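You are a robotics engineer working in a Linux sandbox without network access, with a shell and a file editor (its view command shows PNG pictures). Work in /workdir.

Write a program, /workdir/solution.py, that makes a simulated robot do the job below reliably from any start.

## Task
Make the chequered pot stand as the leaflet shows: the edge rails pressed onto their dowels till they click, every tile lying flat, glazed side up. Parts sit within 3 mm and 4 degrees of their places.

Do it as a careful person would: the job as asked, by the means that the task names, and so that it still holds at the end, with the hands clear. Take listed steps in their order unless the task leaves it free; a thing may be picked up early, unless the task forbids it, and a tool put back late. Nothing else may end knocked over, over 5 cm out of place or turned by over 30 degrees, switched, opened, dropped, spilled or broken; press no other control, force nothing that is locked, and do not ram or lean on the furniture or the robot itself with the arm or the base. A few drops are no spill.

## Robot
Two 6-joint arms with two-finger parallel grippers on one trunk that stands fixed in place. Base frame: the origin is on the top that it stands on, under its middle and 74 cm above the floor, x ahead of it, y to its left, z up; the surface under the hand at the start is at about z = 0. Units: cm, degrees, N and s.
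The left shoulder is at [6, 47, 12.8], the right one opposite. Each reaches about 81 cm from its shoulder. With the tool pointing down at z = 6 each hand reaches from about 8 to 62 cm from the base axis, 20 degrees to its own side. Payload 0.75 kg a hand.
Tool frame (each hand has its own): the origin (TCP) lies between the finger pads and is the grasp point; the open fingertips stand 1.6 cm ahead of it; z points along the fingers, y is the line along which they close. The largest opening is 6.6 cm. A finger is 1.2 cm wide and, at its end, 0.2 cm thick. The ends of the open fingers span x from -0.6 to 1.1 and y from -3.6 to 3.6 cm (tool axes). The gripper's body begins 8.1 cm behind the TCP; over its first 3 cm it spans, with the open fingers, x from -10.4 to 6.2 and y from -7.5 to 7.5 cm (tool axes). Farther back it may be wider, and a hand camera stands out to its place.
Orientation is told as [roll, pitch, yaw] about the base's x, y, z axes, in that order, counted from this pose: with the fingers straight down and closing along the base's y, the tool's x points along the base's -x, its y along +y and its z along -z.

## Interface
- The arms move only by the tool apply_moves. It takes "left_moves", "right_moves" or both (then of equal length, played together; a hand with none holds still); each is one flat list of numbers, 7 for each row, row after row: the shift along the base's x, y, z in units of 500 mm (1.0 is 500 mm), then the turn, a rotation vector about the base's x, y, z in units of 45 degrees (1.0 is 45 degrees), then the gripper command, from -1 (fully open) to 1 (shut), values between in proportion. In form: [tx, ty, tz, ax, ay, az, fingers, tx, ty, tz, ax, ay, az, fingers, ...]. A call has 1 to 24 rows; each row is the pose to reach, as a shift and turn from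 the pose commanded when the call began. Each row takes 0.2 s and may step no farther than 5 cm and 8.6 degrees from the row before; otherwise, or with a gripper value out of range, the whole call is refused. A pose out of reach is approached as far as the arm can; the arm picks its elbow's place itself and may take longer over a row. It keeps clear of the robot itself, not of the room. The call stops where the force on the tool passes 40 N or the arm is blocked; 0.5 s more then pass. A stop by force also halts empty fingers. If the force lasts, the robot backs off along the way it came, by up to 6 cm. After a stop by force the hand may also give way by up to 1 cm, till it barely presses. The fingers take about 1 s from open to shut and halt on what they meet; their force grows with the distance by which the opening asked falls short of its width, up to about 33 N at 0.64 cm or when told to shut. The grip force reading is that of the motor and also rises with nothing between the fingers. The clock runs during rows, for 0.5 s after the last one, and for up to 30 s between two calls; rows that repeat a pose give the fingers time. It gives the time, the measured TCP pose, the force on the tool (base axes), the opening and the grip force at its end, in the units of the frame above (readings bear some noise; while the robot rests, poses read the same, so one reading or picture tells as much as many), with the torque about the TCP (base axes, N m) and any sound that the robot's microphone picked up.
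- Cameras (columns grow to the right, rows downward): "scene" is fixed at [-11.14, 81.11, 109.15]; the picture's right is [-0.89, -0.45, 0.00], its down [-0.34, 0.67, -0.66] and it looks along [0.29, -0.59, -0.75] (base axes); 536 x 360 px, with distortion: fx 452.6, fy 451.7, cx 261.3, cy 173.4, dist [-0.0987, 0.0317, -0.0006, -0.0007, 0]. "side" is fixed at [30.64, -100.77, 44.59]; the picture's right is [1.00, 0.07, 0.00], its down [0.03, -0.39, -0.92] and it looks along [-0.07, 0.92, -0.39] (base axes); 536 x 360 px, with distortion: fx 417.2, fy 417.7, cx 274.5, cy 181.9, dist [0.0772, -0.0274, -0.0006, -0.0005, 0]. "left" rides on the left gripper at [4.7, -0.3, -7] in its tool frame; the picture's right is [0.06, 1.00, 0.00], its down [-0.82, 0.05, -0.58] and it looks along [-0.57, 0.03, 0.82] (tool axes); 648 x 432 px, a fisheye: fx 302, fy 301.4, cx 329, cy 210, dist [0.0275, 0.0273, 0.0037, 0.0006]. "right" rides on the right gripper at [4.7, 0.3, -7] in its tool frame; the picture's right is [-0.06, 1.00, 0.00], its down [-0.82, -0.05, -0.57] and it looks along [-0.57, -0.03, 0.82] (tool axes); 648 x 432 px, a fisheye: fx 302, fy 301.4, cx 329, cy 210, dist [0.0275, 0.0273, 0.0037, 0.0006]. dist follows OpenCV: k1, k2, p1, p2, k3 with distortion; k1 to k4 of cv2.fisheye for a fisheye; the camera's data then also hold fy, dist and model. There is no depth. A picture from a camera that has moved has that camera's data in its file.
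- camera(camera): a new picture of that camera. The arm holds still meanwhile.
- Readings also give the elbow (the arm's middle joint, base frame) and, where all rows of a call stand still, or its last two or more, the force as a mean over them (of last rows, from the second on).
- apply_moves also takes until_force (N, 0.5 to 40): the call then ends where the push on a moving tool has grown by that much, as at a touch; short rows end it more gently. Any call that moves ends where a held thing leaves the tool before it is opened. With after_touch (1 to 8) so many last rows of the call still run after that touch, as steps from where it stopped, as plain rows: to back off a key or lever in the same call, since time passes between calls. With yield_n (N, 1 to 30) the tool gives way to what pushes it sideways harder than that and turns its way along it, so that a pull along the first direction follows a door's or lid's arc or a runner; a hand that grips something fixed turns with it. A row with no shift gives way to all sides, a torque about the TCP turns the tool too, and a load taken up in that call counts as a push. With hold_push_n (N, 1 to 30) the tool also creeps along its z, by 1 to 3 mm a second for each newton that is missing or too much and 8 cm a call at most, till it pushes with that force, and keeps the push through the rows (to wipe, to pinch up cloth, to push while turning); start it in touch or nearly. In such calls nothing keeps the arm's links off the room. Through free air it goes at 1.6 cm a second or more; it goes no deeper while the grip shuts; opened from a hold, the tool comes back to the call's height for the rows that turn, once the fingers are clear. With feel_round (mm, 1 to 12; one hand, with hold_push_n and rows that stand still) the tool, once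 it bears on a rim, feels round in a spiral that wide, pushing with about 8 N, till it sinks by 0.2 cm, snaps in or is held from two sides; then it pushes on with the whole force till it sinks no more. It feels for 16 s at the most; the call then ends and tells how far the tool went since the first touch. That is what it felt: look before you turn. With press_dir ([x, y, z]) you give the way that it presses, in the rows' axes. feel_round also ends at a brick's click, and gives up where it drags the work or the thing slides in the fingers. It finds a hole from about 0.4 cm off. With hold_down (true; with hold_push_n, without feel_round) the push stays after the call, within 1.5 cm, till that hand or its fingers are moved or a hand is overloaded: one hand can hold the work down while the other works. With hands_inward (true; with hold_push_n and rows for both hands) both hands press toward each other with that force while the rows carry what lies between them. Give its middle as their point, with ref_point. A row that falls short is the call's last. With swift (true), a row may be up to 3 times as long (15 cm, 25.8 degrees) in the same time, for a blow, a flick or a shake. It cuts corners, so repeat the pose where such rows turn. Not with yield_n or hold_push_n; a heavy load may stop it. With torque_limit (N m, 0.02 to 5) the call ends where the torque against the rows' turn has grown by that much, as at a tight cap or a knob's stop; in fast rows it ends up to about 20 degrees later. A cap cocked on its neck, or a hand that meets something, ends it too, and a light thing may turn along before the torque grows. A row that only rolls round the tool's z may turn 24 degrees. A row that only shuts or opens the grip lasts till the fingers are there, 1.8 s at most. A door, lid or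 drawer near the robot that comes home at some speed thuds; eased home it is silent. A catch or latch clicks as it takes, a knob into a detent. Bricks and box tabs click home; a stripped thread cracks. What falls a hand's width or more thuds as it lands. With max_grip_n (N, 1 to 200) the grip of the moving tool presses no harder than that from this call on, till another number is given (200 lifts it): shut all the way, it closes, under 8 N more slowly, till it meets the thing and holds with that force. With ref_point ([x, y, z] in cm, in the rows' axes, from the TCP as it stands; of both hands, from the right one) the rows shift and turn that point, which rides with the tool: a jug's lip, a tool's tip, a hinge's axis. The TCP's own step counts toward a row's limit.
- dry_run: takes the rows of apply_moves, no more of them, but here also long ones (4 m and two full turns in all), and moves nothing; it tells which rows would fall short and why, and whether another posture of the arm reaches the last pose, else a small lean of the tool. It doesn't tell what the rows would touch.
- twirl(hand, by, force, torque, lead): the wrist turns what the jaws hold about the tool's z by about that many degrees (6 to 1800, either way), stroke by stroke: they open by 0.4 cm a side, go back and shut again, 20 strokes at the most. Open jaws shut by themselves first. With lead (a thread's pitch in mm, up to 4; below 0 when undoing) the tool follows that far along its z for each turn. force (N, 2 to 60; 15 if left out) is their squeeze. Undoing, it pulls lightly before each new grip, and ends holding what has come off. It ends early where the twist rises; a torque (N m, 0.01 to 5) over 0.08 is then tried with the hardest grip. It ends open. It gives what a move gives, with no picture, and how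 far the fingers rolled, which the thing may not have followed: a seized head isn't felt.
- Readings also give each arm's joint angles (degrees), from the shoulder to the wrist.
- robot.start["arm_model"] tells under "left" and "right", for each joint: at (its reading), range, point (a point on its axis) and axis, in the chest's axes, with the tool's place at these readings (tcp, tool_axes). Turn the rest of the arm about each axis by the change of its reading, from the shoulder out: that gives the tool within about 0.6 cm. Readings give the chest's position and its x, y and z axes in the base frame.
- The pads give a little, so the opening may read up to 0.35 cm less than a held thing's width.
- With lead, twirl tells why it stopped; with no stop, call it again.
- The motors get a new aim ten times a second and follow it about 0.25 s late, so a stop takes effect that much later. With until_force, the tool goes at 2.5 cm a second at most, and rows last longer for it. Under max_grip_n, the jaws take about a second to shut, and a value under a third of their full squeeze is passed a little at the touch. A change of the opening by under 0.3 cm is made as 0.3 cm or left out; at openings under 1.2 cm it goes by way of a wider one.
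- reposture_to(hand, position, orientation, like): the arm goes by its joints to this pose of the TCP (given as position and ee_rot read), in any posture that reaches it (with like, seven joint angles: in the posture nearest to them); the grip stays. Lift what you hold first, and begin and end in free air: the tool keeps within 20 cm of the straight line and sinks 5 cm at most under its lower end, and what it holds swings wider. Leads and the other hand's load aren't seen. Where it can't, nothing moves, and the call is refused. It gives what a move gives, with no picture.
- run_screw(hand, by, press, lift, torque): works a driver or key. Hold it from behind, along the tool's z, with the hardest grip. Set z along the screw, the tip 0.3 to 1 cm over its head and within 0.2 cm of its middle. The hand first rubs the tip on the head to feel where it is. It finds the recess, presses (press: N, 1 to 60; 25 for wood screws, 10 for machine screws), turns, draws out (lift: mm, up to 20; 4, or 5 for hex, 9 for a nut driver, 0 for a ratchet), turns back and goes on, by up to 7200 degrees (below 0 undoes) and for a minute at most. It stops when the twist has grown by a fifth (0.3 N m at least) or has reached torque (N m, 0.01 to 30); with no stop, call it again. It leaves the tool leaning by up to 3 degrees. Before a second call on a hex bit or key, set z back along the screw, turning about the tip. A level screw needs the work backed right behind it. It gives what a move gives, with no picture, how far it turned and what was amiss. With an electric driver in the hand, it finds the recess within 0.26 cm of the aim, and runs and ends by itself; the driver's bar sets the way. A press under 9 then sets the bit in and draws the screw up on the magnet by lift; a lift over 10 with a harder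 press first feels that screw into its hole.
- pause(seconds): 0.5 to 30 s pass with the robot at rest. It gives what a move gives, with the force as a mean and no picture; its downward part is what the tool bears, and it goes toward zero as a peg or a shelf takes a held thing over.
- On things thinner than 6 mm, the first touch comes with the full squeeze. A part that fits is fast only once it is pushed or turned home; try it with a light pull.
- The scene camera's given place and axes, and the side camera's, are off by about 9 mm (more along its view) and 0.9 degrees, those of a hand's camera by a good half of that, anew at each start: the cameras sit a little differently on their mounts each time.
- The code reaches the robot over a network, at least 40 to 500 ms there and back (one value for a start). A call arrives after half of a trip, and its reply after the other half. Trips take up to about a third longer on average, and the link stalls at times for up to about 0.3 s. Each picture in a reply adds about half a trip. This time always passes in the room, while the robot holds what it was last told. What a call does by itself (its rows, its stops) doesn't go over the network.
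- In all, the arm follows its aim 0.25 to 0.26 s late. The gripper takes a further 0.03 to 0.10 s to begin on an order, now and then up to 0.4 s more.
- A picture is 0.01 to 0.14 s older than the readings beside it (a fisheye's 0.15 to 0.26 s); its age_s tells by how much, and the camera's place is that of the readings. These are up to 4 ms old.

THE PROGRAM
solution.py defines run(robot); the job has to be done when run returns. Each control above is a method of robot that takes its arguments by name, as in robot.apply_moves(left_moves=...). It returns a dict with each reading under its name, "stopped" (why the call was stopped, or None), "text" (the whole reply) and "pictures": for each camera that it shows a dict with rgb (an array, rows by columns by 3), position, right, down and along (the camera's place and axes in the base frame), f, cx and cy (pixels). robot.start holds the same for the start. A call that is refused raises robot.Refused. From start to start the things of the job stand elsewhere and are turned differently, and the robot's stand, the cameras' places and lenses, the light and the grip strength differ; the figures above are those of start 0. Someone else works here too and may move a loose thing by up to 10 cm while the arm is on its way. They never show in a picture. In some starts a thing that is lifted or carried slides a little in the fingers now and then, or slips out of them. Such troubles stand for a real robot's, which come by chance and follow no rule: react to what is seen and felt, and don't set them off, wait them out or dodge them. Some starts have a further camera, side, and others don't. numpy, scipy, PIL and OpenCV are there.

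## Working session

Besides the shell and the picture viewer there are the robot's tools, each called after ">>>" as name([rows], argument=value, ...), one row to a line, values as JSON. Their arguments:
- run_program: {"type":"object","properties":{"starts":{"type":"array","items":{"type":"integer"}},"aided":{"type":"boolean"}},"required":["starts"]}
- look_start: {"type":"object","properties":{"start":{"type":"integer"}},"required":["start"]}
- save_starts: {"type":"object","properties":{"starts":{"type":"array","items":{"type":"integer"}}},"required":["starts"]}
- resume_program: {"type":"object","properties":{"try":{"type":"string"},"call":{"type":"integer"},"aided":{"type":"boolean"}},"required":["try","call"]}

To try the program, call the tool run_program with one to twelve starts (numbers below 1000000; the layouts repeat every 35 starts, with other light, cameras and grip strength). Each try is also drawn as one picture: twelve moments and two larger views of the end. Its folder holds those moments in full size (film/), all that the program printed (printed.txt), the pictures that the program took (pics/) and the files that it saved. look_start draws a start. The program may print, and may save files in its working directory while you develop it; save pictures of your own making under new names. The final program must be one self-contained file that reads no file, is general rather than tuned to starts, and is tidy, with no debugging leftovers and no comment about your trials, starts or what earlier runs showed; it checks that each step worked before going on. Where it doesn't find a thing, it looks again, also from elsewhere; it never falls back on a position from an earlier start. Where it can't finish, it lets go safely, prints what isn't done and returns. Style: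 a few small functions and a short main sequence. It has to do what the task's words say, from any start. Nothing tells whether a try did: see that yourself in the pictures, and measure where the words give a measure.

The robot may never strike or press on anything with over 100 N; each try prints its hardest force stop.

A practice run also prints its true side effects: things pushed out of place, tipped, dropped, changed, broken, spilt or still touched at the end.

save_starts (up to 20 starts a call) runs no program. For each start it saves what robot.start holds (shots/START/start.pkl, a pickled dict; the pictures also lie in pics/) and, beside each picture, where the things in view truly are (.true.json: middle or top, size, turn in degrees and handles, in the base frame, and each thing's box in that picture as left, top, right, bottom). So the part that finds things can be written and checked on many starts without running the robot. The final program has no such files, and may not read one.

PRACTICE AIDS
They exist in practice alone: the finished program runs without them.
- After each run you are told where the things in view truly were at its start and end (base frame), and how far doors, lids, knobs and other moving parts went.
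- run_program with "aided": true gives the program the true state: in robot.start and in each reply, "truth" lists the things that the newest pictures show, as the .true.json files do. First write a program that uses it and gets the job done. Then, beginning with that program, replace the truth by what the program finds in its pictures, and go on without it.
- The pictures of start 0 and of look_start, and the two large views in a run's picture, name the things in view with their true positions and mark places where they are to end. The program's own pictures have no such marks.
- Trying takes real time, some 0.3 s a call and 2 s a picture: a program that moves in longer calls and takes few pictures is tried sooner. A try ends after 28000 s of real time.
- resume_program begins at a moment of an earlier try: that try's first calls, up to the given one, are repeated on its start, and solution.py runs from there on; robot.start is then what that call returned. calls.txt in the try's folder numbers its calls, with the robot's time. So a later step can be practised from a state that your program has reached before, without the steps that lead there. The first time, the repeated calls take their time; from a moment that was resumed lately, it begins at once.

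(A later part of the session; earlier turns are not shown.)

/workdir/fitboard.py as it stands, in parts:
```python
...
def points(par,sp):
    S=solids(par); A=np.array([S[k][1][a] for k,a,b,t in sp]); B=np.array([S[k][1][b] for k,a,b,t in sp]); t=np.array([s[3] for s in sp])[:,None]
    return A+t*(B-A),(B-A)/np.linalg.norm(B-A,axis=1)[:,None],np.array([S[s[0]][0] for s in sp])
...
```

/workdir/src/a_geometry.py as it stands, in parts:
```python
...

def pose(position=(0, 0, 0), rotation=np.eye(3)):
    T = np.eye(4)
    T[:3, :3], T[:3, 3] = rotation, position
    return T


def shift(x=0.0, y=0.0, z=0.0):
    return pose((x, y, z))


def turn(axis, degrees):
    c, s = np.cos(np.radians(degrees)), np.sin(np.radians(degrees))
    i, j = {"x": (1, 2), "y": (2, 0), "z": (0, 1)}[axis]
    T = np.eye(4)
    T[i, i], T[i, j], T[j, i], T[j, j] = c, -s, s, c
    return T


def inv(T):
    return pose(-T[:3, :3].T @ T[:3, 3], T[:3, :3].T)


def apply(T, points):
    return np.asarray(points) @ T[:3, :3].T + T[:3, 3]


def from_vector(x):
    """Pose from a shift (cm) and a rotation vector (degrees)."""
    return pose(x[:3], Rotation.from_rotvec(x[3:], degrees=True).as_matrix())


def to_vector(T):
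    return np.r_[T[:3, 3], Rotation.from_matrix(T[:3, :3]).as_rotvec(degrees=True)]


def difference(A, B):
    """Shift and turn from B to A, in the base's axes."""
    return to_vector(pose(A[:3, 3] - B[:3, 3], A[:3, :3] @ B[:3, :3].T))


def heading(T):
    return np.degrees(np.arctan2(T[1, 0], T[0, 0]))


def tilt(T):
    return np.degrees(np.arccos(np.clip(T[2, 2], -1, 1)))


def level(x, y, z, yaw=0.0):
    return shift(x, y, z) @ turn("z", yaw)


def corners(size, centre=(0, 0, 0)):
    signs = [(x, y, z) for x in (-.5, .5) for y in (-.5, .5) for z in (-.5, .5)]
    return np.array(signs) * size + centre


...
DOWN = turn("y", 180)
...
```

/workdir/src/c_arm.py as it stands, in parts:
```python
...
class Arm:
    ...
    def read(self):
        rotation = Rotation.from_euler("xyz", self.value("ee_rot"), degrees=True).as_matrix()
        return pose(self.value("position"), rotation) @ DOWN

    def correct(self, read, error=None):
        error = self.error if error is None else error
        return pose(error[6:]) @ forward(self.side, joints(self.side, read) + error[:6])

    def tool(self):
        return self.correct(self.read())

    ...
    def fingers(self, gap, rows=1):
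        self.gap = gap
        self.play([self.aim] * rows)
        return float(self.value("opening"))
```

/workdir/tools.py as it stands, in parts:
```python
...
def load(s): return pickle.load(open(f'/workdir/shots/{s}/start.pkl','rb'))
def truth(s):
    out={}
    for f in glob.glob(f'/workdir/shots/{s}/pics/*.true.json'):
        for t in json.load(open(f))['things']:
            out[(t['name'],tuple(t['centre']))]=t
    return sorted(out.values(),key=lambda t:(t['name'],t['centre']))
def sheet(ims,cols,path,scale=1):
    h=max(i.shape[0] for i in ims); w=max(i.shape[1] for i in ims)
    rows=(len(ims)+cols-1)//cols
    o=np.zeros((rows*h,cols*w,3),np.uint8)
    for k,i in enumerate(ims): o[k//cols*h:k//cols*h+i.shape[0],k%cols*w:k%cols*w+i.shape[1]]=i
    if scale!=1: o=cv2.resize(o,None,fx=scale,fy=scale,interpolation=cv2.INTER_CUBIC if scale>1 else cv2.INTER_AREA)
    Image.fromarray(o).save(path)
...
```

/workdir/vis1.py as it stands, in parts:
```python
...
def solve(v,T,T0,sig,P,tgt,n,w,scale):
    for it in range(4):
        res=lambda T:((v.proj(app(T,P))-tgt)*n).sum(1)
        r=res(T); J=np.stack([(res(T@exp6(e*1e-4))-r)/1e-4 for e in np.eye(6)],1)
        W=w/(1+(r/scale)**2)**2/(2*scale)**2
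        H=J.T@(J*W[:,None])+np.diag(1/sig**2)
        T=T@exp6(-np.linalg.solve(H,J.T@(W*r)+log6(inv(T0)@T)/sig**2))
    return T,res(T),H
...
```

View /workdir/v/a.png

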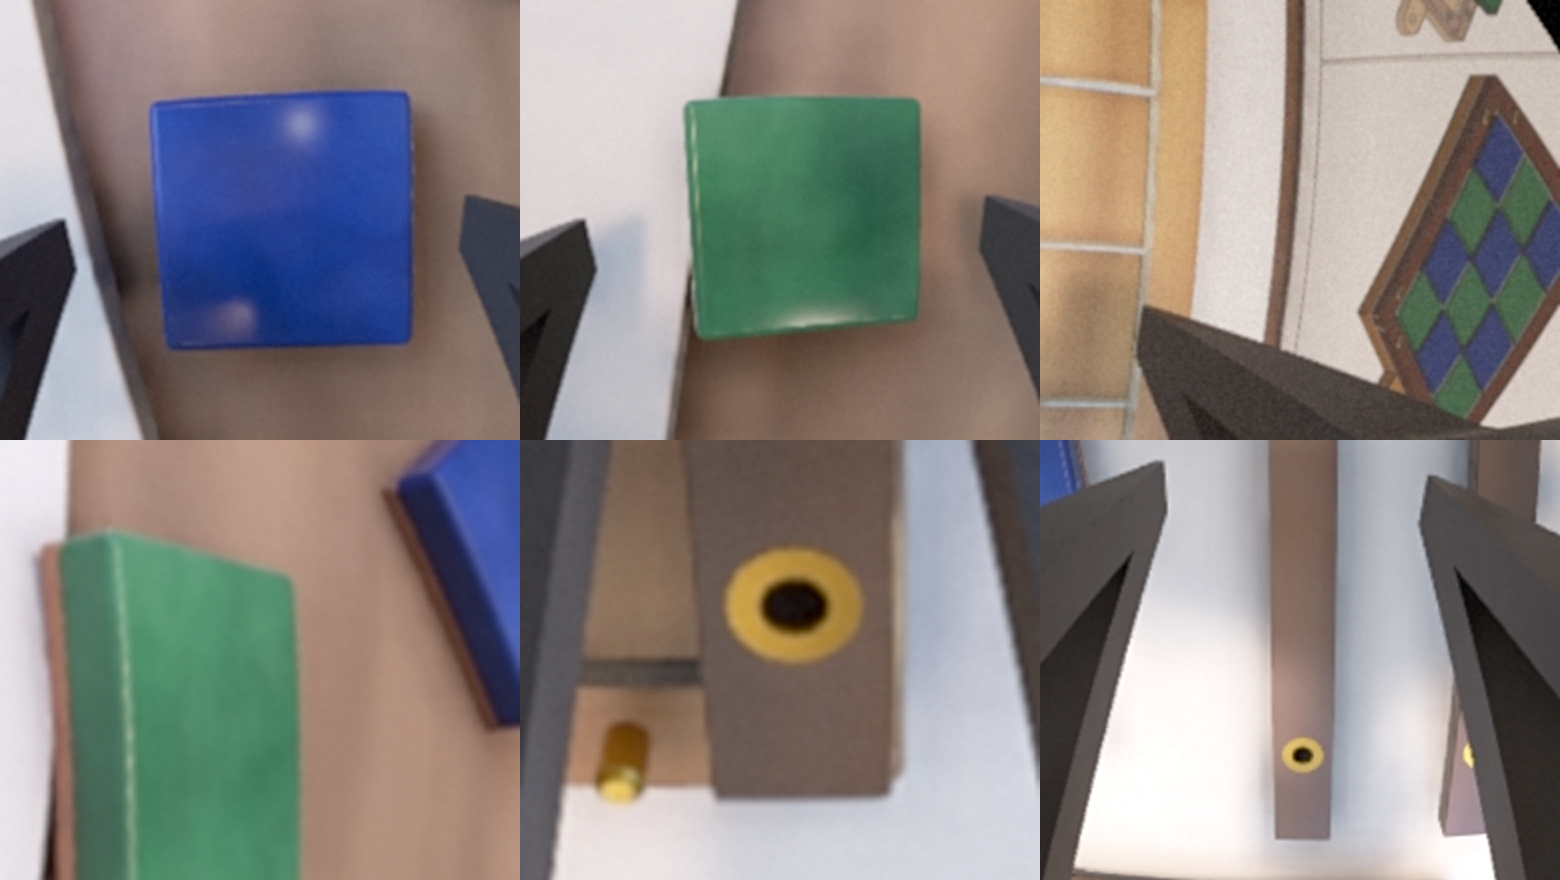

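```bash
cd /workdir; cat > src/b_vision.py <<'E'


# ---------------------------------------------------------------- the kit (cm, each part about its middle)

SIZE = {"blue": (4.8, 4.8, 1.2), "green": (4.8, 4.8, 1.2), "long": (24.8, 1.8, 1.1), "short": (15.9, 1.8, 1.1)}
HOLE = {"long": 9.05, "short": 5.55}        # from a rail's middle to its holes
BOARD = (19.6, 24.8, 1.4)                   # its frame lies on its top, the handle towards -y
PITCH, RIB = 5.2, ((-.14, 0), (.14, 0), (-.14, .39), (.14, .39), (0, .5))
MAT = 1.2


def is_tile(kind):
    return kind in ("blue", "green")


class Part:
    def __init__(self, kind, place):
        self.kind, self.pose, self.size = kind, place, np.array(SIZE[kind])


def leaflet_places():
    """Where each part belongs on the board, in the leaflet's order."""
    places = [Part("long", level(x, 0, .55, 90)) for x in (8.9, -8.9)]
    places += [Part("short", level(0, y, .55)) for y in (11.5, -11.5)]
    for kind, parity in (("blue", 1), ("green", 0)):
        places += [Part(kind, level((i - 1) * PITCH, (j - 1.5) * PITCH, .6))
                   for i in range(3) for j in range(4) if (i + j) % 2 == parity]
    return places


# ---------------------------------------------------------------- edges that a camera should see

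TINTS = {"wood": (1, 0, -1), "rib": (-1, 0, 1), "blue": (-.25, -.75, 1), "green": (-.75, 1, -.25),
         "brass": (0, 1, -1)}


def tint(rgb, name):
    """A number that is greater on the named material than round it."""
    total = rgb.sum(-1) + 30
    return -.25 * np.log(total) if name == "dark" else rgb @ np.float32(TINTS[name]) / total


class Edges:
    """Points on edges, with the edges' directions and the tint on their inner side."""

    def __init__(self, points=np.zeros((0, 3)), ways=np.zeros((0, 3)), names=()):
        self.points, self.ways = points, ways
        self.names = np.broadcast_to(np.array(names, "U5"), len(points))

    def __len__(self):
        return len(self.points)

    def __getitem__(self, keep):
        return Edges(self.points[keep], self.ways[keep], self.names[keep])

    def __add__(self, other):
        return Edges(np.vstack([self.points, other.points]), np.vstack([self.ways, other.ways]),
                     np.r_[self.names, other.names])

    def moved(self, T):
        return Edges(apply(T, self.points), self.ways @ T[:3, :3].T, self.names)


def line(a, b, step, name, margin=.2):
    length = np.linalg.norm(b - a)
    count = max(int((length - 2 * margin) / step + .5), 0)
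    t = margin + (np.arange(count) + .5) * (length - 2 * margin) / max(count, 1)
    return Edges(a + np.outer(t, b - a) / length, np.tile((b - a) / length, (count, 1)), name)


def circle(centre, radius, count, name):
    a = np.arange(count) * 2 * np.pi / count
    return Edges(centre + radius * np.c_[np.cos(a), np.sin(a), 0 * a], np.c_[-np.sin(a), np.cos(a), 0 * a], name)


def outline(vertices, eye, step, name, shortest=1.5):
    """The long edges in the silhouette of a convex solid that is seen from above."""
    flat = (vertices[:, :2] - eye[:2]) / np.maximum(eye[2] - vertices[:, 2:], .1)
    hull = vertices[cv2.convexHull(flat.astype(np.float32), returnPoints=False)[:, 0]]
    return sum((line(a, b, step, name) for a, b in zip(hull, np.roll(hull, -1, 0))
                if np.linalg.norm(b - a) > shortest), Edges())


def part_edges(kind, eye, step=.3):
    if is_tile(kind):
        return outline(corners((4.8, 4.8, .77), (0, 0, .135)), eye, step, kind)
    edges = outline(corners(SIZE[kind]), eye, step, "dark")
    for x in (-HOLE[kind], HOLE[kind]):
        edges += circle((x, 0, .55), .65, 12, "brass") + circle((x, 0, .55), .31, 6, "dark")
    return edges


def board_edges(fitted, eye):
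    """Ribs and outline of the board, and the outlines of the parts that are fitted on it."""
    ribs = Edges()
    for x in (np.arange(4) - 1.5) * PITCH:
        ribs += outline(np.array([(x + a, y, z) for y in (-10.4, 10.4) for a, z in RIB]), eye, .6, "rib")
    for y in (np.arange(5) - 2) * PITCH:
        ribs += outline(np.array([(x, y + a, z) for x in (-7.8, 7.8) for a, z in RIB]), eye, .6, "rib")
    sight = eye - ribs.points
    slant = abs(np.cross(sight, ribs.ways)[:, 2]) / sight[:, 2]
    rim = outline(corners(BOARD, (0, 0, -BOARD[2] / 2)), eye, .6, "wood")
    x, y, z = rim.points.T
    edges = ribs[(slant < .1) | ((slant < .8) & (ribs.points[:, 2] > .1))]
    edges += rim[(z > -.1) & ((abs(x) > 3.5) | (y > 0))]
    for part in fitted:
        own = part_edges(part.kind, apply(inv(part.pose), eye), .6)
        edges += own[own.points[:, 2] > .3].moved(part.pose)
    return edges


def behind(points, eye, parts):
    """Which points the parts hide from the eye."""
    hidden = np.zeros(len(points), bool)
    for part in parts:
        start, end = apply(inv(part.pose), eye), apply(inv(part.pose), points)
        span = np.where(abs(end - start) < 1e-9, 1e-9, end - start)
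        half = part.size / 2 + (.08, .08, -.02)
        a, b = (-half - start) / span, (half - start) / span
        near, far = np.minimum(a, b).max(1), np.maximum(a, b).min(1)
        own = (abs(end) < part.size / 2 + .01).all(1) & (end[:, 2] > .3)
        hidden |= (near < far) & (near < 1) & (far > 0) & ~own
    return hidden


# ---------------------------------------------------------------- pictures of the hand cameras

FINGER = np.array([(1.735, 2.175, -3), (.83, .176, 1.55), (.83, -.012, 1.533), (-.133, -.019, 1.531),
                   (-1.953, .491, -3.4), (-2.7, .7, -5.4), (-3, .7, -7.5), (0, 9, -7.5), (2.9, 9, -3.8),
                   (2.6, .7, -3.9)])       # one finger's contour as the camera sees it, in the tool's frame


def finger(side, gap):
    return FINGER * (1, side, 1) + (0, side * gap / 2, 0)


def sample(image, pixels):
    flat = np.float32(pixels).reshape(len(pixels), -1, 2)
    values = cv2.remap(image, flat[..., 0], flat[..., 1], cv2.INTER_LINEAR, borderMode=cv2.BORDER_REPLICATE)
    return values.reshape(pixels.shape[:-1] + image.shape[2:])


class View:
    """A fisheye picture. Its pose is the one given with it until the arm corrects that."""

    def __init__(self, picture):
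        self.image = np.float32(picture["rgb"])
        u, _, v = np.linalg.svd(np.array([picture["right"], picture["down"], picture["along"]]).T)
        self.pose = pose(picture["position"], u @ v)
        self.focal = np.array([picture["f"], picture["fy"]])
        self.centre = np.array([picture["cx"], picture["cy"]])
        self.lens = np.r_[np.array(picture["dist"])[::-1], 1]
        height, width = self.image.shape[:2]
        self.clear = np.zeros((height, width), np.uint8)
        cv2.circle(self.clear, (int(picture["cx"]), int(picture["cy"])), int(1.14 * picture["f"]), 1, -1)
        cv2.rectangle(self.clear, (0, 0), (width - 1, height - 1), 0, 9)

    def project(self, T, points):
        """Pixels of points that are given in the frame T."""
        p = apply(inv(self.pose) @ T, points)
        radius = np.hypot(p[..., 0], p[..., 1]) + 1e-9
        angle = np.arctan2(radius, p[..., 2])
        return p[..., :2] * (angle * np.polyval(self.lens, angle**2) / radius)[..., None] * self.focal + self.centre

    def mask_fingers(self, tool, gap):
        mask = np.zeros_like(self.clear)
        for side in (1, -1):
            contour = finger(side, gap)
            pixels = np.int32(self.project(tool, np.vstack(np.linspace(contour, np.roll(contour, -1, 0), 8, axis=1))))
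            for piece in (pixels, pixels[:64], pixels[56:]):
                cv2.fillPoly(mask, [piece], 1)
        self.clear[cv2.dilate(mask, np.ones((9, 9))) > 0] = 0

    def shows(self, T, points):
        pixels = np.clip(self.project(T, points), 0, np.array(self.clear.shape[::-1]) - 1).astype(int)
        return self.clear[pixels[..., 1], pixels[..., 0]] > 0

    def normals(self, T, edges):
        pixels = self.project(T, edges.points)
        along = self.project(T, edges.points + .02 * edges.ways) - pixels
        along /= np.linalg.norm(along, axis=1, keepdims=True) + 1e-12
        return pixels, along, np.c_[-along[:, 1], along[:, 0]]

    def find_edges(self, T, edges, reach):
        """For each edge point the likeliest edge in the picture within reach, and how sure that is."""
        pixels, along, out = self.normals(T, edges)
        steps = np.arange(-reach - 4, reach + 4.1, .5)
        grid = (pixels[:, None, None] + steps[:, None, None] * out[:, None, None]
                + np.arange(-3, 4, 1.5)[:, None] * along[:, None, None])
        profile = cv2.GaussianBlur(sample(self.image, grid).mean(2), (5, 1), 1.2)
        slope, steps = np.linalg.norm(profile[:, 10:-6] - profile[:, 6:-10], axis=2), steps[8:-8]
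        colour = np.zeros(profile.shape[:2], np.float32)
        for name in set(edges.names):
            colour[edges.names == name] = tint(profile[edges.names == name], name)
        drop = colour[:, 3:-13] - colour[:, 13:-3]
        peak = np.zeros_like(slope, bool)
        peak[:, 1:-1] = (slope[:, 1:-1] >= slope[:, :-2]) & (slope[:, 1:-1] > slope[:, 2:])
        score = peak * np.clip(drop, 0, .25) * np.sqrt(slope) * (1 - .5 * (steps / reach)**2)
        rows, best = np.arange(len(edges)), np.clip(score.argmax(1), 1, len(steps) - 2)
        a, b, c = (slope[rows, best + k] for k in (-1, 0, 1))
        offset = steps[best] + .25 * np.clip((a - c) / np.minimum(a - 2 * b + c, -1e-6), -1, 1)
        sure = np.clip((drop[rows, best] - .02) / .06, 0, 1) * peak[rows, best]
        return pixels + offset[:, None] * out, out, sure

    def fit(self, model, start, spread, reaches=(12, 7, 4, 3), expected=None):
        """Move a model from start onto its edges in the picture, within a spread (cm, degrees) of the
        expected pose. model(T) gives the edges in sight. Returns the pose and the share of edges found."""
        T, expected = start, start if expected is None else expected
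        stiffness = 1 / np.array(spread, float)**2
        for reach in reaches:
            edges = model(T)
            if len(edges) < 10:
                return start, 0.0
            found, out, sure = self.find_edges(T, edges, reach)
            scale = max(.7, (reach - 1.5) / 2.2)

            def misfit(T):
                return ((self.project(T, edges.points) - found) * out).sum(1)

            for _ in range(4):
                r = misfit(T)
                J = np.stack([(misfit(T @ from_vector(e * 1e-3)) - r) * 1e3 for e in np.eye(6)], 1)
                w = sure / (1 + (r / scale)**2)**2 / (2 * scale)**2
                pull = J.T @ (w * r) + stiffness * to_vector(inv(expected) @ T)
                T = T @ from_vector(-np.linalg.solve(J.T @ (J * w[:, None]) + np.diag(stiffness), pull))
        return T, float(np.mean(np.minimum(2 * sure, 1) * (abs(misfit(T)) < 1.3)))

    def in_sight(self, edges_from, others=()):
        """A model for fit: edges_from(eye) without what the fingers or other parts hide."""
        def model(T):
            eye = self.pose[:3, 3]
            edges = edges_from(apply(inv(T), eye))
            return edges[self.shows(T, edges.points) & ~behind(apply(T, edges.points), eye, others)]
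        return model

    def plan_view(self, middle, half, z, cell=.2):
        """The picture laid on a level square; also which cells it shows, and their places."""
        steps = np.arange(-half, half, cell)
        grid = np.stack(np.broadcast_arrays(middle[0] + steps[:, None], middle[1] + steps, z), -1)
        seen = self.shows(np.eye(4), grid) & (np.linalg.norm(grid - self.pose[:3, 3], axis=2) < 2.4 * (self.pose[2, 3] - z))
        return sample(cv2.GaussianBlur(self.image, (0, 0), .8), self.project(np.eye(4), grid)), seen, grid


def camera_mount(view, tool, gap):
    """The camera's true place on the gripper, from where it sees the fingers."""
    edges = Edges()
    for side in (1, -1):
        F = finger(side, gap)
        for a, b, step in ((0, 1, .28), (2, 3, .1), (3, 4, .3)):
            edges += line(*F[[a, b][::side]], step, "dark", .25)
    out = view.normals(tool, edges)[2][::2]
    dark = np.clip(tint(cv2.GaussianBlur(view.image, (0, 0), 2), "dark"), -1.5, -1.3)
    steps = np.arange(-1.54, 1.55, .14)
    shifts = np.stack(np.meshgrid(steps, steps, steps), -1).reshape(-1, 1, 3)
    pixels = view.project(tool, edges.points[::2] + shifts)
    best = shifts[(sample(dark, pixels - 4 * out) - sample(dark, pixels + 4 * out)).mean(1).argmax(), 0]
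    seen, share = view.fit(lambda T: edges, tool @ pose(best), (.5, .5, .5, .35, .35, .35), (8, 4, 3), tool)
    return inv(seen) @ view.pose, share
E
cat > vt.py <<'E'
import pickle,sys
for f in ('a_geometry','b_vision','c_arm'): exec(open(f'/workdir/src/{f}.py').read())
from tools import sheet,load,truth
np.set_printoptions(linewidth=200,suppress=True,precision=2)
class Fake:
    def __init__(s,start): s.start=start
def draw(v,T,edges,k=1.0,im=None,col=(255,0,0)):
    if im is None: im=cv2.resize((255*(v.image/255.)**.7).astype(np.uint8),None,fx=k,fy=k,interpolation=cv2.INTER_CUBIC)
    for p in v.project(T,edges.points): cv2.circle(im,tuple(int(a*8) for a in np.clip((p+.5)*k-.5,-1e4,1e4)),8,col,-1,cv2.LINE_AA,3)
    return im
if __name__=='__main__':
    out=[]
    for s in list(range(38)):
        r=load(s)
        for n in ('left','right'):
            a=Arm(Fake(r),n); v=View(r['pictures'][n]); X,sh=camera_mount(v,a.read(),6.59); X0=inv(a.read())@v.pose
            out.append(np.r_[s,sh,difference(X,X0)])
    out=np.array(out); print(out[np.argsort(out[:,1])[:6]]); print(out.mean(0),out.std(0))
E
python vt.py
```

```text
[[34.    0.84 -0.58 -0.01  0.67  0.14  0.   -0.28]
 [35.    0.86  0.15  0.03  0.57  0.03  0.06  0.18]
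 [31.    0.9   0.21 -0.    0.35  0.1  -0.19  0.04]
 [17.    0.91  0.59 -0.57  0.06  0.29  0.12 -0.22]
 [33.    0.91 -0.15  0.32 -0.    0.25  0.12 -0.34]
 [13.    0.92 -0.41 -0.59  0.09 -0.47 -0.16  0.62]]
[18.5   0.96  0.03 -0.03 -0.09 -0.04 -0.02  0.03] [10.97  0.03  0.42  0.27  0.56  0.18  0.14  0.23]
```

```bash
cd /workdir; cat > src/b2_find.py <<'E'


# ---------------------------------------------------------------- finding things anywhere in a picture

TABLE = ((-4, 60), (-62, 62))       # the part of the top that the arms can work on


def on_table(points):
    (x0, x1), (y0, y1) = TABLE
    return (points[..., 0] > x0) & (points[..., 0] < x1) & (points[..., 1] > y0) & (points[..., 1] < y1)


def peaks(score, grid, least, apart, most):
    """Cells with the highest scores, no two of them close together."""
    score = np.where(on_table(grid), score, -np.inf)
    for _ in range(most):
        cell = np.unravel_index(score.argmax(), score.shape)
        if score[cell] < least:
            return
        yield cell
        score[np.linalg.norm(grid[..., :2] - grid[cell][:2], axis=2) < apart] = -np.inf


def slopes(image, seen, name, blur):
    """Which way a tint grows in a plan view, as vectors that are nearly of unit length at an edge."""
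    values = cv2.GaussianBlur(tint(image, name), (0, 0), blur)
    slope = np.stack(np.gradient(values), -1) * cv2.erode(np.uint8(seen), np.ones((5, 5)))[..., None]
    return slope / (np.linalg.norm(slope, axis=2, keepdims=True) + .012 / blur)


def tile_guesses(view, kind, middle, half):
    image, seen, grid = view.plan_view(middle, half, 1.7, .25)
    glazed = np.float32(seen & (tint(image, kind) > (.1 if kind == "blue" else .05)))
    slope = slopes(image, seen, kind, 1.2) @ (1, 1j)
    for cell in peaks(cv2.GaussianBlur(glazed, (0, 0), 5), grid, .6, 4.2, 8):
        near = np.linalg.norm(grid - grid[cell], axis=2) < 3.8
        yield level(*grid[cell], np.degrees(np.angle((slope[near]**4).sum())) / 4)


def outline_guesses(view, edges, z, middle, half, yaws, most, cell=.3):
    """Level poses at which a flat pattern of edges matches the picture best."""
    rim = int(np.linalg.norm(edges.points[:, :2], axis=1).max() / cell) + 2
    image, seen, grid = view.plan_view(middle, half + rim * cell, z, cell)
    slope = {name: np.moveaxis(slopes(image, seen, name, 1.1), 2, 0).copy() for name in set(edges.names)}
    size, scores = len(grid) - 2 * rim, []
    for yaw in yaws:
        turned, score = edges.moved(turn("z", yaw)), np.zeros((size, size), np.float32)
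        for (i, j), way, name in zip(np.round(turned.points[:, :2] / cell).astype(int) + rim,
                                     np.float32(turned.ways), turned.names):
            across, along = slope[name][:, i:i + size, j:j + size]
            score += way[0] * along - way[1] * across
        scores.append(score / len(edges))
    scores, grid = np.array(scores), grid[rim:-rim, rim:-rim]
    return [level(*grid[c], yaws[scores[(slice(None),) + c].argmax()]) for c in peaks(scores.max(0), grid, .25, 2.5, most)]


def rail_guesses(view, kind, middle, half):
    edges = part_edges(kind, np.array([0, 0, 1e3]), .3)
    sides = abs(edges.points[:, 1]) > .85
    pattern = edges[sides][::4] + edges[~sides & (edges.names == "dark") & (abs(edges.points[:, 0]) > HOLE[kind] + 1)]
    return [T @ shift(z=-.25) for T in outline_guesses(view, pattern + edges[edges.names == "brass"][::2],
                                                       MAT + .8, middle, half, np.arange(0, 180, 3), 4)]


def measure(view, part, spread, others=(), reaches=(14, 9, 6, 4, 3)):
    """The part's pose by its edges near where it is thought to be; None if they don't bear that out."""
    model = view.in_sight(lambda eye: part_edges(part.kind, eye), others)
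    T, share = view.fit(model, part.pose, spread, reaches)
    edges = model(T)
    if is_tile(part.kind):
        return T if share > .6 and len(edges) > 36 else None
    marks = edges[abs(edges.points[:, 1]) < .8]
    found = view.fit(lambda _: marks, T, np.full(6, .01), (3,))[1]
    return T if share > .6 and found > .45 and len(edges) > 36 else None


def find_parts(view, kind, middle, half):
    guesses = (tile_guesses if is_tile(kind) else rail_guesses)(view, kind, middle, half)
    spread = (2, 2, .8, 10, 10, 20) if is_tile(kind) else (2, 2, .8, 2, 2, 5)
    found = [measure(view, Part(kind, guess), spread) for guess in guesses]
    return [Part(kind, T) for T in found if T is not None and -1.5 < T[2, 3] < 6 and tilt(T) < 45]


def measure_board(view, start, fitted, spread, others=(), reaches=(12, 7, 4, 3)):
    def model(T):
        placed = [Part(part.kind, T @ part.pose) for part in fitted]
        return view.in_sight(lambda eye: board_edges(fitted, eye), placed + list(others))(T)
    T, share = view.fit(model, start, spread, reaches)
    return T, share * min(1, len(model(T)) / 50)


def find_board(view, middle, half, fitted=(), others=(), yaws=np.arange(0, 180, 3)):
    """The board's pose, up to a half turn, and how well the picture bears it out."""
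    rim = outline(corners(BOARD, (0, 0, -BOARD[2] / 2)), np.array([0, 0, 1e3]), 1.5, "wood")
    best = None, 0.0
    for guess in outline_guesses(view, rim, MAT + BOARD[2], middle, half, yaws, 2):
        eye = apply(inv(guess), view.pose[:3, 3])
        away = -.7 * eye[:2] / eye[2]
        for dx, dy in ((0, 0), (1, 1), (1, 0), (0, 1), (-1, -1)):
            start = guess @ shift(*(away * (dx, dy)))
            best = max(best, measure_board(view, start, fitted, (2, 2, 1.5, 4, 4, 4), others, (16, 12, 7, 4, 3)),
                       key=lambda result: result[1])
            if best[1] > .7:
                return best
    return best
E
sed -i "s/'b_vision','c_arm'/'b_vision','b2_find','c_arm'/" vt.py
cat > t1.py <<'E'
from vt import *
import time,json
bad=[]; t0=time.time()
for s in range(0,38):
    r=load(s); tr=truth(s); yb=[t for t in tr if 'long' in t['name']][0]['centre'][1]-27.8
    for n in ('left','right'):
        a=Arm(Fake(r),n); v=View(r['pictures'][n]); X,sh=camera_mount(v,a.read(),6.59); v.pose=a.read()@X; v.mask_fingers(a.read(),6.59)
        mid=v.pose[:2,3]; o=[]
        for kind in SIZE:
            T=[t for t in tr if kind in t['name']]
            vis=[t for t in T if v.shows(np.eye(4),np.array(t['centre'])+corners(t['size'] if is_tile(kind) else (1.8,SIZE[kind][0],1))).all() and np.linalg.norm(np.array(t['centre'])-v.pose[:3,3])<1.9*v.pose[2,3]]
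            P=find_parts(v,kind,mid,45)
            false=[p for p in P if min(np.linalg.norm(p.pose[:2,3]-t['centre'][:2]) for t in T)>3.5]
            miss=[t for t in vis if min([9]+[np.linalg.norm(p.pose[:2,3]-t['centre'][:2]) for p in P])>3.5]
            o.append((len(P),len(false),len(miss)))
            for p in false: bad.append((s,n,'false',kind,p.pose[:3,3].round(1).tolist()))
            for t in miss: bad.append((s,n,'miss',kind,t['centre']))
        B,q=find_board(v,mid,30)
        if v.shows(np.eye(4),np.array([[37,yb,2.6]]))[0] and (q<.6 or np.linalg.norm(B[:2,3]-[37,yb])>3): bad.append((s,n,'board',round(q,2)))
        elif q>.5 and np.linalg.norm(B[:2,3]-[37,yb])>3: bad.append((s,n,'falseboard',round(q,2)))
print(time.time()-t0,len(bad)); 
for b in bad[:45]: print(b)
E
timeout 570 python t1.py
```

```text
82.87602496147156 94
(0, 'left', 'false', 'green', [33.4, -25.8, 1.5])
(0, 'left', 'miss', 'long', [41.5, 22.8, 1.8])
(0, 'right', 'miss', 'blue', [32.5, 23.5, 1.8])
(1, 'left', 'miss', 'short', [41.5, -27.0, 1.8])
(2, 'left', 'miss', 'green', [33.2, 41.6, 1.6])
(2, 'right', 'false', 'long', [48.8, -28.1, 1.0])
(2, 'right', 'false', 'long', [43.5, -35.1, 0.9])
(2, 'right', 'false', 'long', [43.0, -28.5, 0.8])
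(2, 'right', 'board', 0.27)
(3, 'left', 'false', 'blue', [37.1, 10.8, 1.8])
(3, 'left', 'false', 'blue', [33.2, 18.9, 1.7])
(3, 'left', 'miss', 'blue', [36.1, 16.4, 1.8])
(3, 'right', 'miss', 'blue', [36.1, 16.4, 1.8])
(5, 'right', 'false', 'long', [48.4, -39.7, 0.9])
(5, 'right', 'false', 'long', [42.6, -40.0, 0.8])
(5, 'right', 'board', 0.35)
(6, 'right', 'board', 0.21)
(7, 'left', 'miss', 'long', [47.0, 32.8, 1.8])
(8, 'right', 'board', 0.61)
(9, 'left', 'false', 'green', [32.1, 37.5, 1.1])
(9, 'left', 'miss', 'green', [35.4, 35.7, 1.8])
(10, 'left', 'miss', 'long', [41.5, 22.8, 1.8])
(10, 'left', 'miss', 'long', [47.0, 22.8, 1.8])
(10, 'right', 'false', 'long', [46.3, -40.4, 0.4])
(12, 'left', 'miss', 'long', [47.0, 32.8, 1.8])
(12, 'right', 'miss', 'blue', [32.5, 25.5, 1.8])
(13, 'left', 'false', 'blue', [38.5, -25.3, 1.0])
(13, 'right', 'miss', 'green', [32.5, -19.5, 1.8])
(13, 'right', 'false', 'long', [48.3, -29.9, 0.9])
(13, 'right', 'board', 0.33)
(14, 'right', 'false', 'long', [28.1, 5.6, 3.2])
(14, 'right', 'false', 'long', [47.3, -30.1, 0.6])
(15, 'right', 'false', 'long', [41.0, -40.6, 0.8])
(16, 'right', 'false', 'blue', [34.6, -40.6, 2.2])
(16, 'right', 'false', 'blue', [35.7, 10.6, 1.3])
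(16, 'right', 'miss', 'blue', [32.5, -37.5, 1.8])
(16, 'right', 'false', 'green', [34.6, -50.7, 2.6])
(16, 'right', 'miss', 'green', [32.2, -47.0, 1.8])
(16, 'right', 'miss', 'short', [41.5, -37.0, 1.8])
(16, 'right', 'board', 0.93)
(17, 'right', 'miss', 'green', [41.3, -45.3, 1.7])
(17, 'right', 'false', 'long', [42.7, -35.7, 0.9])
(18, 'left', 'miss', 'short', [41.5, -27.0, 1.8])
(18, 'right', 'false', 'long', [47.8, -30.1, 0.7])
(19, 'left', 'miss', 'long', [41.5, 32.8, 1.8])
```

```bash
cd /workdir; cat > t2.py <<'E'
from vt import *
ims=[]
for st in (0,1):
    L=pickle.load(open(f'runs/008_start{st}/log.pkl','rb')); r0=L[0]['start']; yb=L[0]['yb']; A={}
    for n in ('left','right'):
        a=A[n]=Arm(Fake(r0),n); v=View(r0['pictures'][n]); a.X,sh=camera_mount(v,a.read(),6.59); a.X0=inv(a.read())@v.pose
    def view(r,gap):
        a=A[r['n']]; v=View(r['pic']); read=v.pose@inv(a.X0); v.read=read; v.tool=a.correct(read); v.pose=v.tool@a.X; v.mask_fingers(v.tool,gap); return v
    for n,a in A.items():
        S=[]
        for r in L[1:]:
            if r['tag']=='survey' and r['n']==n:
                v=view(r,6.59); B,q=find_board(v,(37,yb),8,yaws=np.arange(-9,10,3))
                if q>.6: S.append((v.read,inv(v.tool)@B))
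        def f(x): return np.r_[np.ravel([difference(a.correct(rd,x[:9])@s,level(37,yb,2.6,x[9]))/(.07,.07,.07,.25,.25,.25) for rd,s in S]),x[:9]/(1.2,.5,.5,2.5,1,2.5,.6,.6,.6)]
        s=least_squares(f,np.zeros(10),loss='soft_l1'); a.error=s.x[:9]; print(st,n,len(S),s.x,abs(s.fun).max().round(1))
    for k,r in enumerate(L[1:],1):
        if r['tag'] not in('low','held','over'): continue
        t=r['t']; kind=t['name'].split()[0]; tile=is_tile(kind)
        v=view(r,r['op'] if r['tag']=='low' else SIZE[kind][1]); h=SIZE[kind][2]
        tt=min([x for x in r['truth'] if x['name']==t['name']],key=lambda x:np.linalg.norm(np.array(x['centre'])-v.tool[:3,3]))
        if r['tag']=='low':
            if tile and k%3: continue
            p=Part(kind,level(*tt['centre'],t['yaw'] if tile else 90)); T=measure(v,p,(2,2,1,10,10,10) if tile else (2,2,1,1,1,5))
            print(k,'low ',kind,None if T is None else (T[:3,3]-tt['centre'],round(tilt(T),1),tt['tilt'],round(heading(T)-heading(p.pose),1)))
        else:
            G=shift(z=h/2-(.45 if tile else .7))@DOWN@turn('y',20)@shift(-.35,0,-1.55)
            p=Part(kind,v.tool@inv(G)); T=measure(v,p,(1,.3,.6,5,5,3))
            if T is None: print(k,'fail'); continue
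            s=f"{k} {r['tag']} {kind} in hand {to_vector(G@inv(v.tool)@T)} vs truth {T[:3,3]-tt['centre']}"
            if r['tag']=='over':
                B,q=measure_board(v,level(37,yb,2.6),[],(1,1,.5,1,1,3),[Part(kind,T)]); s+=f" board {difference(B,level(37,yb,2.6))} {q:.2f} ztop {tt['centre'][2]-(inv(B)@T)[2,3]:.2f}"
                im=draw(v,T,v.in_sight(lambda e:part_edges(kind,e))(T)); ims.append(draw(v,B,v.in_sight(lambda e:board_edges([],e),[Part(kind,T)])(B),im=im,col=(0,255,255)))
            print(s)
sheet([ims[i] for i in (0,2,5,7,10,14)],3,'v/a.png',.8)
E
python t2.py
```

```text
0 left 3 [-0.69 -0.63  0.04  3.57 -0.37  0.23  0.11  0.21 -0.43  0.22] 22.6
0 right 3 [ 0.75 -0.43  0.19 -2.19  0.02  1.57  0.    0.34 -0.35 -0.09] 1.4
12 low  green (array([-0.  ,  0.17, -0.22]), np.float64(0.7), 0, np.float64(0.1))
13 held green in hand [ 0.09  0.    0.05  1.6   0.02 -0.33] vs truth [-0.04  0.21 -0.27]
14 over green in hand [ 0.04 -0.01  0.11  0.99 -1.89 -0.82] vs truth [-0.03  0.22 -0.11] board [-0.02  0.13  0.04 -0.02  0.01 -0.  ] 0.95 ztop 2.74
17 held blue in hand [ 0.05  0.    0.07  1.75  0.53 -0.6 ] vs truth [ 0.01  0.12 -0.24]
18 over blue in hand [ 0.05 -0.    0.07  2.13  0.67 -0.62] vs truth [-0.04  0.11 -0.21] board [-0.05  0.12  0.02 -0.04  0.05  0.02] 0.96 ztop 2.83
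24 low  short (array([ 0.02,  0.08, -0.03]), np.float64(0.3), 0, np.float64(-0.2))
25 held short in hand [ 0.05  0.   -0.22  1.18 -0.37 -0.69] vs truth [ 0.    0.21 -0.19]
26 over short in hand [-0.01 -0.01 -0.1   0.49 -0.05 -0.65] vs truth [-0.08  0.09 -0.13] board [ 0.14  0.04  0.   -0.03 -0.17 -0.31] 0.96 ztop 2.73
28 low  short (array([-0.03,  0.07, -0.17]), np.float64(0.2), 0, np.float64(-0.3))
29 held short in hand [ 0.   -0.   -0.26  0.72 -0.17 -0.56] vs truth [-0.06  0.22 -0.2 ]
30 over short in hand [-0.09 -0.01 -0.06  0.15  0.56 -0.64] vs truth [0.01 0.02 0.01] board [ 0.12  0.06 -0.03  0.15 -0.1  -0.21] 0.91 ztop 2.54
41 held green in hand [ 0.36  0.03 -0.21  3.32 -0.92 -1.13] vs truth [ 0.22 -0.22 -0.23]
42 over green in hand [ 0.36  0.03 -0.21  3.57 -1.04 -1.16] vs truth [-0.05 -0.33 -0.22] board [ 0.01 -0.28  0.01  0.35  0.41 -0.13] 0.96 ztop 2.84
45 held blue in hand [ 0.32  0.03 -0.26  3.44 -1.21 -1.22] vs truth [ 0.19 -0.18 -0.21]
46 over blue in hand [ 0.31  0.04 -0.25  3.18 -1.43 -1.23] vs truth [-0.03 -0.29 -0.18] board [ 0.13 -0.26  0.18  0.45  0.24 -0.15] 0.94 ztop 2.98
48 low  green (array([ 0.17,  0.06, -0.16]), np.float64(8.8), 12, np.float64(-0.7))
54 low  long (array([ 0.23, -0.23, -0.24]), np.float64(0.3), 0, np.float64(0.2))
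55 held long in hand [ 0.09  0.02  0.02  0.61  3.49 -0.26] vs truth [ 0.18 -0.36 -0.11]
56 over long in hand [ 0.1  -0.01  0.16 -0.21  3.66 -0.05] vs truth [ 0.06  0.03 -0.13] board [ 0.01 -0.18 -0.07  0.43  0.27 -0.39] 0.73 ztop 2.71
58 low  long (array([ 0.21, -0.25, -0.18]), np.float64(0.4), 0, np.float64(0.3))
59 held long in hand [ 0.16  0.02  0.    0.77  3.62 -0.61] vs truth [ 0.19 -0.46 -0.08]
60 over long in hand [ 0.21 -0.01  0.21  0.39  0.04 -0.11] vs truth [ 0.03  0.13 -0.03] board [ 0.03 -0.15 -0.06  0.46  0.34 -0.12] 0.73 ztop 2.63
1 left 4 [ 0.29 -0.63  0.27 -1.2   0.28 -2.33  0.08 -0.26 -0.46  0.07] 2.7
1 right 3 [ 1.32  0.13 -0.11 -3.56 -0.14 -2.66 -0.05  0.4  -0.19 -0.  ] 1.6
12 low  green (array([ 0.16,  0.11, -0.33]), np.float64(3.0), 0, np.float64(2.2))
15 held blue in hand [-0.09  0.04  0.13  1.78  1.42 -4.6 ] vs truth [ 0.03  0.1  -0.29]
16 over blue in hand [-0.08  0.03  0.18  0.5   0.77 -4.5 ] vs truth [-0.12 -0.02 -0.23] board [-0.09  0.   -0.01 -0.27 -0.06 -0.03] 0.95 ztop 2.83
18 low  green (array([-0.07,  0.11, -0.23]), np.float64(0.2), 0, np.float64(0.3))
19 held green in hand [-0.28  0.05 -0.18  1.67 -1.32 -4.66] vs truth [-0.06  0.13 -0.19]
20 over green in hand [-0.32  0.01 -0.08 -0.17  4.69 -2.92] vs truth [-0.1  -0.03 -0.17] board [-0.09 -0.01  0.   -0.29 -0.07 -0.01] 0.92 ztop 2.79
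24 low  short (array([-0.09,  0.19, -0.29]), np.float64(0.2), 0, np.float64(-0.0))
25 fail
26 fail
28 low  short (array([-0.07,  0.2 , -0.27]), np.float64(0.2), 0, np.float64(-0.1))
29 held short in hand [-0.09 -0.03 -0.14 -3.07 -2.61  0.63] vs truth [-0.07  0.21 -0.18]
30 over short in hand [-0.04 -0.02  0.    0.2  -1.49  0.66] vs truth [-0.14  0.11 -0.07] board [-0.12  0.03 -0.12 -0.32  0.32 -0.07] 0.94 ztop 2.61
41 held green in hand [ 0.16  0.01  0.08 -0.67 -0.51  2.87] vs truth [-0.11 -0.01 -0.39]
42 over green in hand [ 0.16  0.01  0.1  -0.33 -0.24  2.93] vs truth [ 0.07 -0.04 -0.22] board [ 0.03 -0.02 -0.02  0.34 -0.11  0.14] 0.96 ztop 2.81
45 held blue in hand [ 0.03  0.    0.04 -0.49 -0.08  2.31] vs truth [-0.03 -0.05 -0.27]
46 over blue in hand [ 0.03  0.    0.02 -0.57  0.56  2.24] vs truth [ 0.05 -0.01 -0.28] board [ 0.04 -0.04 -0.01  0.26 -0.12  0.12] 0.96 ztop 2.89
48 low  green (array([ 0.26,  0.05, -0.3 ]), np.float64(0.7), 0, np.float64(0.1))
54 low  long (array([ 0.08, -0.06, -0.23]), np.float64(0.1), 0, np.float64(0.2))
55 held long in hand [ 0.24  0.01 -0.19  0.19 -0.96  0.07] vs truth [ 0.11 -0.21 -0.24]
56 over long in hand [ 0.23  0.01 -0.14 -0.24  0.84 -0.36] vs truth [ 0.05  0.25 -0.27] board [ 0.05  0.05 -0.08  0.39 -0.13  0.08] 0.78 ztop 2.77
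58 low  long (array([ 0.08, -0.09, -0.19]), np.float64(0.0), 0, np.float64(0.2))
59 held long in hand [ 0.25  0.01 -0.17  0.13 -0.81 -0.37] vs truth [ 0.08 -0.22 -0.18]
60 over long in hand [ 0.25  0.   -0.13 -0.09  2.4  -1.96] vs truth [ 0.02  0.3  -0.29] board [ 0.1   0.04  0.18 -0.04  0.12 -0.05] 0.08 ztop 3.09
```

View /workdir/v/a.png

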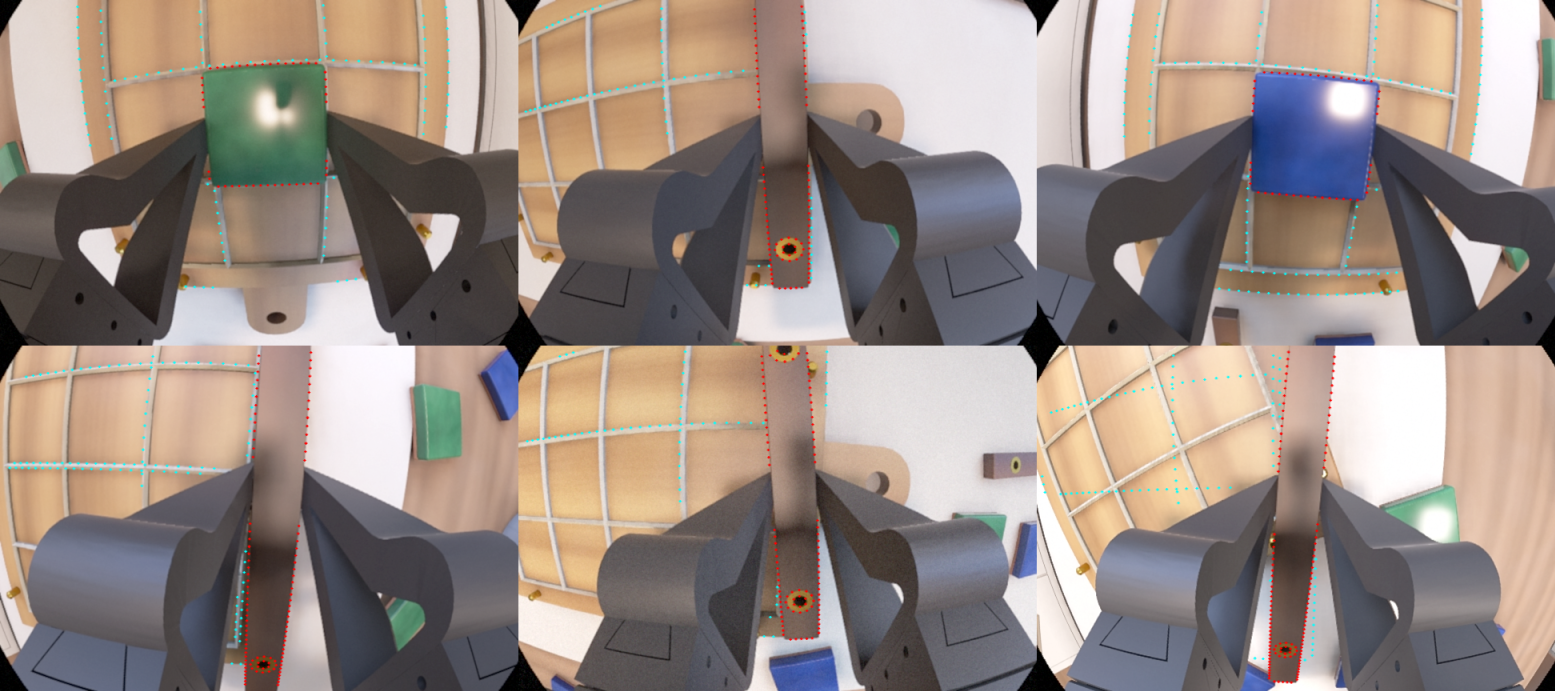

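```bash
cd /workdir; sed -i 's/BOARD = (19.6, 24.8, 1.4)/BOARD = (19.6, 24.8, 1.6)/' src/b_vision.py
cat > t3.py <<'E'
from vt import *
import vt
src=open('src/b_vision.py').read()
for gamma,slant in ((1,.8),(1.6,.8),(2.2,.8),(2.2,1.6),(1,1.6)):
  code=src.replace("profile = cv2.GaussianBlur(sample(self.image, grid).mean(2), (5, 1), 1.2)\n        slope, steps = np.linalg.norm(profile[:, 10:-6] - profile[:, 6:-10], axis=2), steps[8:-8]",
  f"light = cv2.GaussianBlur(sample(self.image**{gamma}, grid).mean(2), (5, 1), 1.2)\n        profile=light**(1/{gamma})\n        slope, steps = np.linalg.norm(light[:, 10:-6] - light[:, 6:-10], axis=2), steps[8:-8]").replace('slant < .8',f'slant < {slant}')
  exec(code,vt.__dict__); View=vt.View; camera_mount=vt.camera_mount
  D={'tile':[],'rail':[]}; Z={'tile':[],'rail':[]}; BB=[]; LZ={'tile':[],'rail':[]}; cal=[]
  for st in (0,1):
    L=pickle.load(open(f'runs/008_start{st}/log.pkl','rb')); r0=L[0]['start']; yb=L[0]['yb']; A={}
    for n in ('left','right'):
        a=A[n]=Arm(Fake(r0),n); v=View(r0['pictures'][n]); a.X,sh=camera_mount(v,a.read(),6.59); a.X0=inv(a.read())@v.pose
    def view(r,gap):
        a=A[r['n']]; v=View(r['pic']); read=v.pose@inv(a.X0); v.read=read; v.tool=a.correct(read); v.pose=v.tool@a.X; v.mask_fingers(v.tool,gap); return v
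    for n,a in A.items():
        S=[]
        for r in L[1:]:
            if r['tag']=='survey' and r['n']==n:
                v=view(r,6.59); B,q=find_board(v,(37,yb),8,yaws=np.arange(-9,10,3))
                if q>.8: S.append((v.read,inv(v.tool)@B))
        def f(x): return np.r_[np.ravel([difference(a.correct(rd,x[:9])@s,level(37,yb,2.8,0))/(.07,.07,.07,.25,.25,.25) for rd,s in S]),x[:9]/(1.2,.5,.5,2.5,1,2.5,.6,.6,.6)]
        s=least_squares(f,np.zeros(9),loss='soft_l1'); a.error=s.x[:9]; cal.append(s.cost)
    for k,r in enumerate(L[1:],1):
        if r['tag'] not in('low','held','over'): continue
        t=r['t']; kind=t['name'].split()[0]; tile=is_tile(kind); key='tile' if tile else 'rail'
        v=view(r,r['op'] if r['tag']=='low' else SIZE[kind][1]); h=SIZE[kind][2]
        tt=min([x for x in r['truth'] if x['name']==t['name']],key=lambda x:np.linalg.norm(np.array(x['centre'])-v.tool[:3,3]))
        if r['tag']=='low':
            T=measure(v,Part(kind,level(*tt['centre'],t['yaw'] if tile else 90)),(2,2,1,10,10,10) if tile else (2,2,1,1,1,5))
            if T is not None and tt['tilt']==0 and tt['centre'][0]>25: LZ[key].append(np.r_[T[2,3]-tt['centre'][2]+(0 if tile else .05),tilt(T)])
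            continue
        G=shift(z=h/2-(.45 if tile else .7))@DOWN@turn('y',20)@shift(-.35,0,-1.55)
        T=measure(v,Part(kind,v.tool@inv(G)),(1,.3,.6,5,5,3))
        if T is None: continue
        x=to_vector(G@inv(v.tool)@T)
        if r['tag']=='held': x0=x; continue
        if abs(x-x0)[3:].max()<2.5: D[key].append(x-x0)
        B,q=measure_board(v,level(37,yb,2.8),[],(1,1,.5,1,1,3),[Part(kind,T)])
        if q>.5: BB.append(np.r_[difference(B,level(37,yb,2.8)),q]); Z[key].append(tt['centre']-apply(level(37,yb,2.8)@inv(B),T[:3,3]))
  print('gamma',gamma,'slant',slant,'cal',np.round(cal,1),'board rms',np.sqrt((np.array(BB)**2).mean(0)))
  for key in D: print('  ',key,'over-held',np.mean(D[key],0),'sd',np.std(D[key],0),'truth-vision',np.mean(Z[key],0),np.std(Z[key],0),'low z,tilt',np.mean(LZ[key],0))
E
python t3.py
```

```text
gamma 1 slant 0.8 cal [3.5 3.2 3.6 4.6] board rms [0.09 0.06 0.09 0.29 0.12 0.14 0.91]
   tile over-held [-0.01 -0.    0.02 -0.18 -0.26 -0.06] sd [0.02 0.01 0.03 0.56 0.77 0.18] truth-vision [ 0.03 -0.    0.04] [0.07 0.04 0.07] low z,tilt [-0.1   0.89]
   rail over-held [-0.04 -0.01  0.13 -0.63  0.76 -0.06] sd [0.04 0.01 0.05 0.14 0.63 0.24] truth-vision [ 0.04 -0.14 -0.15] [0.06 0.12 0.07] low z,tilt [0.01 0.18]
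gamma 1.6 slant 0.8 cal [3.9 2.7 3.2 4.2] board rms [0.09 0.05 0.09 0.34 0.12 0.14 0.9 ]
   tile over-held [-0.01 -0.    0.01 -0.08 -0.09 -0.07] sd [0.02 0.01 0.03 0.56 0.78 0.19] truth-vision [ 0.03 -0.    0.03] [0.07 0.04 0.07] low z,tilt [-0.03  0.73]
   rail over-held [-0.03 -0.01  0.1   0.01  0.68 -0.06] sd [0.05 0.01 0.03 0.45 0.69 0.2 ] truth-vision [ 0.02 -0.11 -0.16] [0.04 0.09 0.06] low z,tilt [0.05 0.22]
gamma 2.2 slant 0.8 cal [4.3 2.6 1.7 4.3] board rms [0.08 0.06 0.08 0.33 0.14 0.14 0.89]
   tile over-held [-0.01 -0.01  0.01  0.3   0.17 -0.14] sd [0.02 0.01 0.04 1.04 1.15 0.28] truth-vision [0.02 0.   0.03] [0.06 0.04 0.08] low z,tilt [0.   0.76]
   rail over-held [-0.   -0.01  0.08 -0.12  0.76 -0.06] sd [0.03 0.01 0.03 0.22 0.74 0.19] truth-vision [ 0.01 -0.07 -0.18] [0.04 0.07 0.06] low z,tilt [0.1  0.23]
gamma 2.2 slant 1.6 cal [4.3 2.8 1.7 3.1] board rms [0.09 0.07 0.07 0.27 0.18 0.13 0.88]
   tile over-held [-0.01 -0.01  0.01  0.3   0.17 -0.14] sd [0.02 0.01 0.04 1.04 1.15 0.28] truth-vision [0.02 0.   0.01] [0.06 0.04 0.08] low z,tilt [0.01 0.75]
   rail over-held [-0.   -0.01  0.08 -0.12  0.76 -0.06] sd [0.03 0.01 0.03 0.22 0.74 0.19] truth-vision [ 0.01 -0.07 -0.17] [0.04 0.05 0.06] low z,tilt [0.1  0.25]
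gamma 1 slant 1.6 cal [3.5 3.4 1.2 2.9] board rms [0.09 0.08 0.06 0.25 0.19 0.13 0.9 ]
   tile over-held [-0.01 -0.    0.02 -0.18 -0.26 -0.06] sd [0.02 0.01 0.03 0.56 0.77 0.18] truth-vision [ 0.03 -0.    0.03] [0.07 0.04 0.07] low z,tilt [-0.09  0.93]
   rail over-held [-0.04 -0.01  0.13 -0.63  0.76 -0.06] sd [0.04 0.01 0.05 0.14 0.63 0.24] truth-vision [ 0.04 -0.14 -0.14] [0.06 0.1  0.08] low z,tilt [0.01 0.2 ]
```

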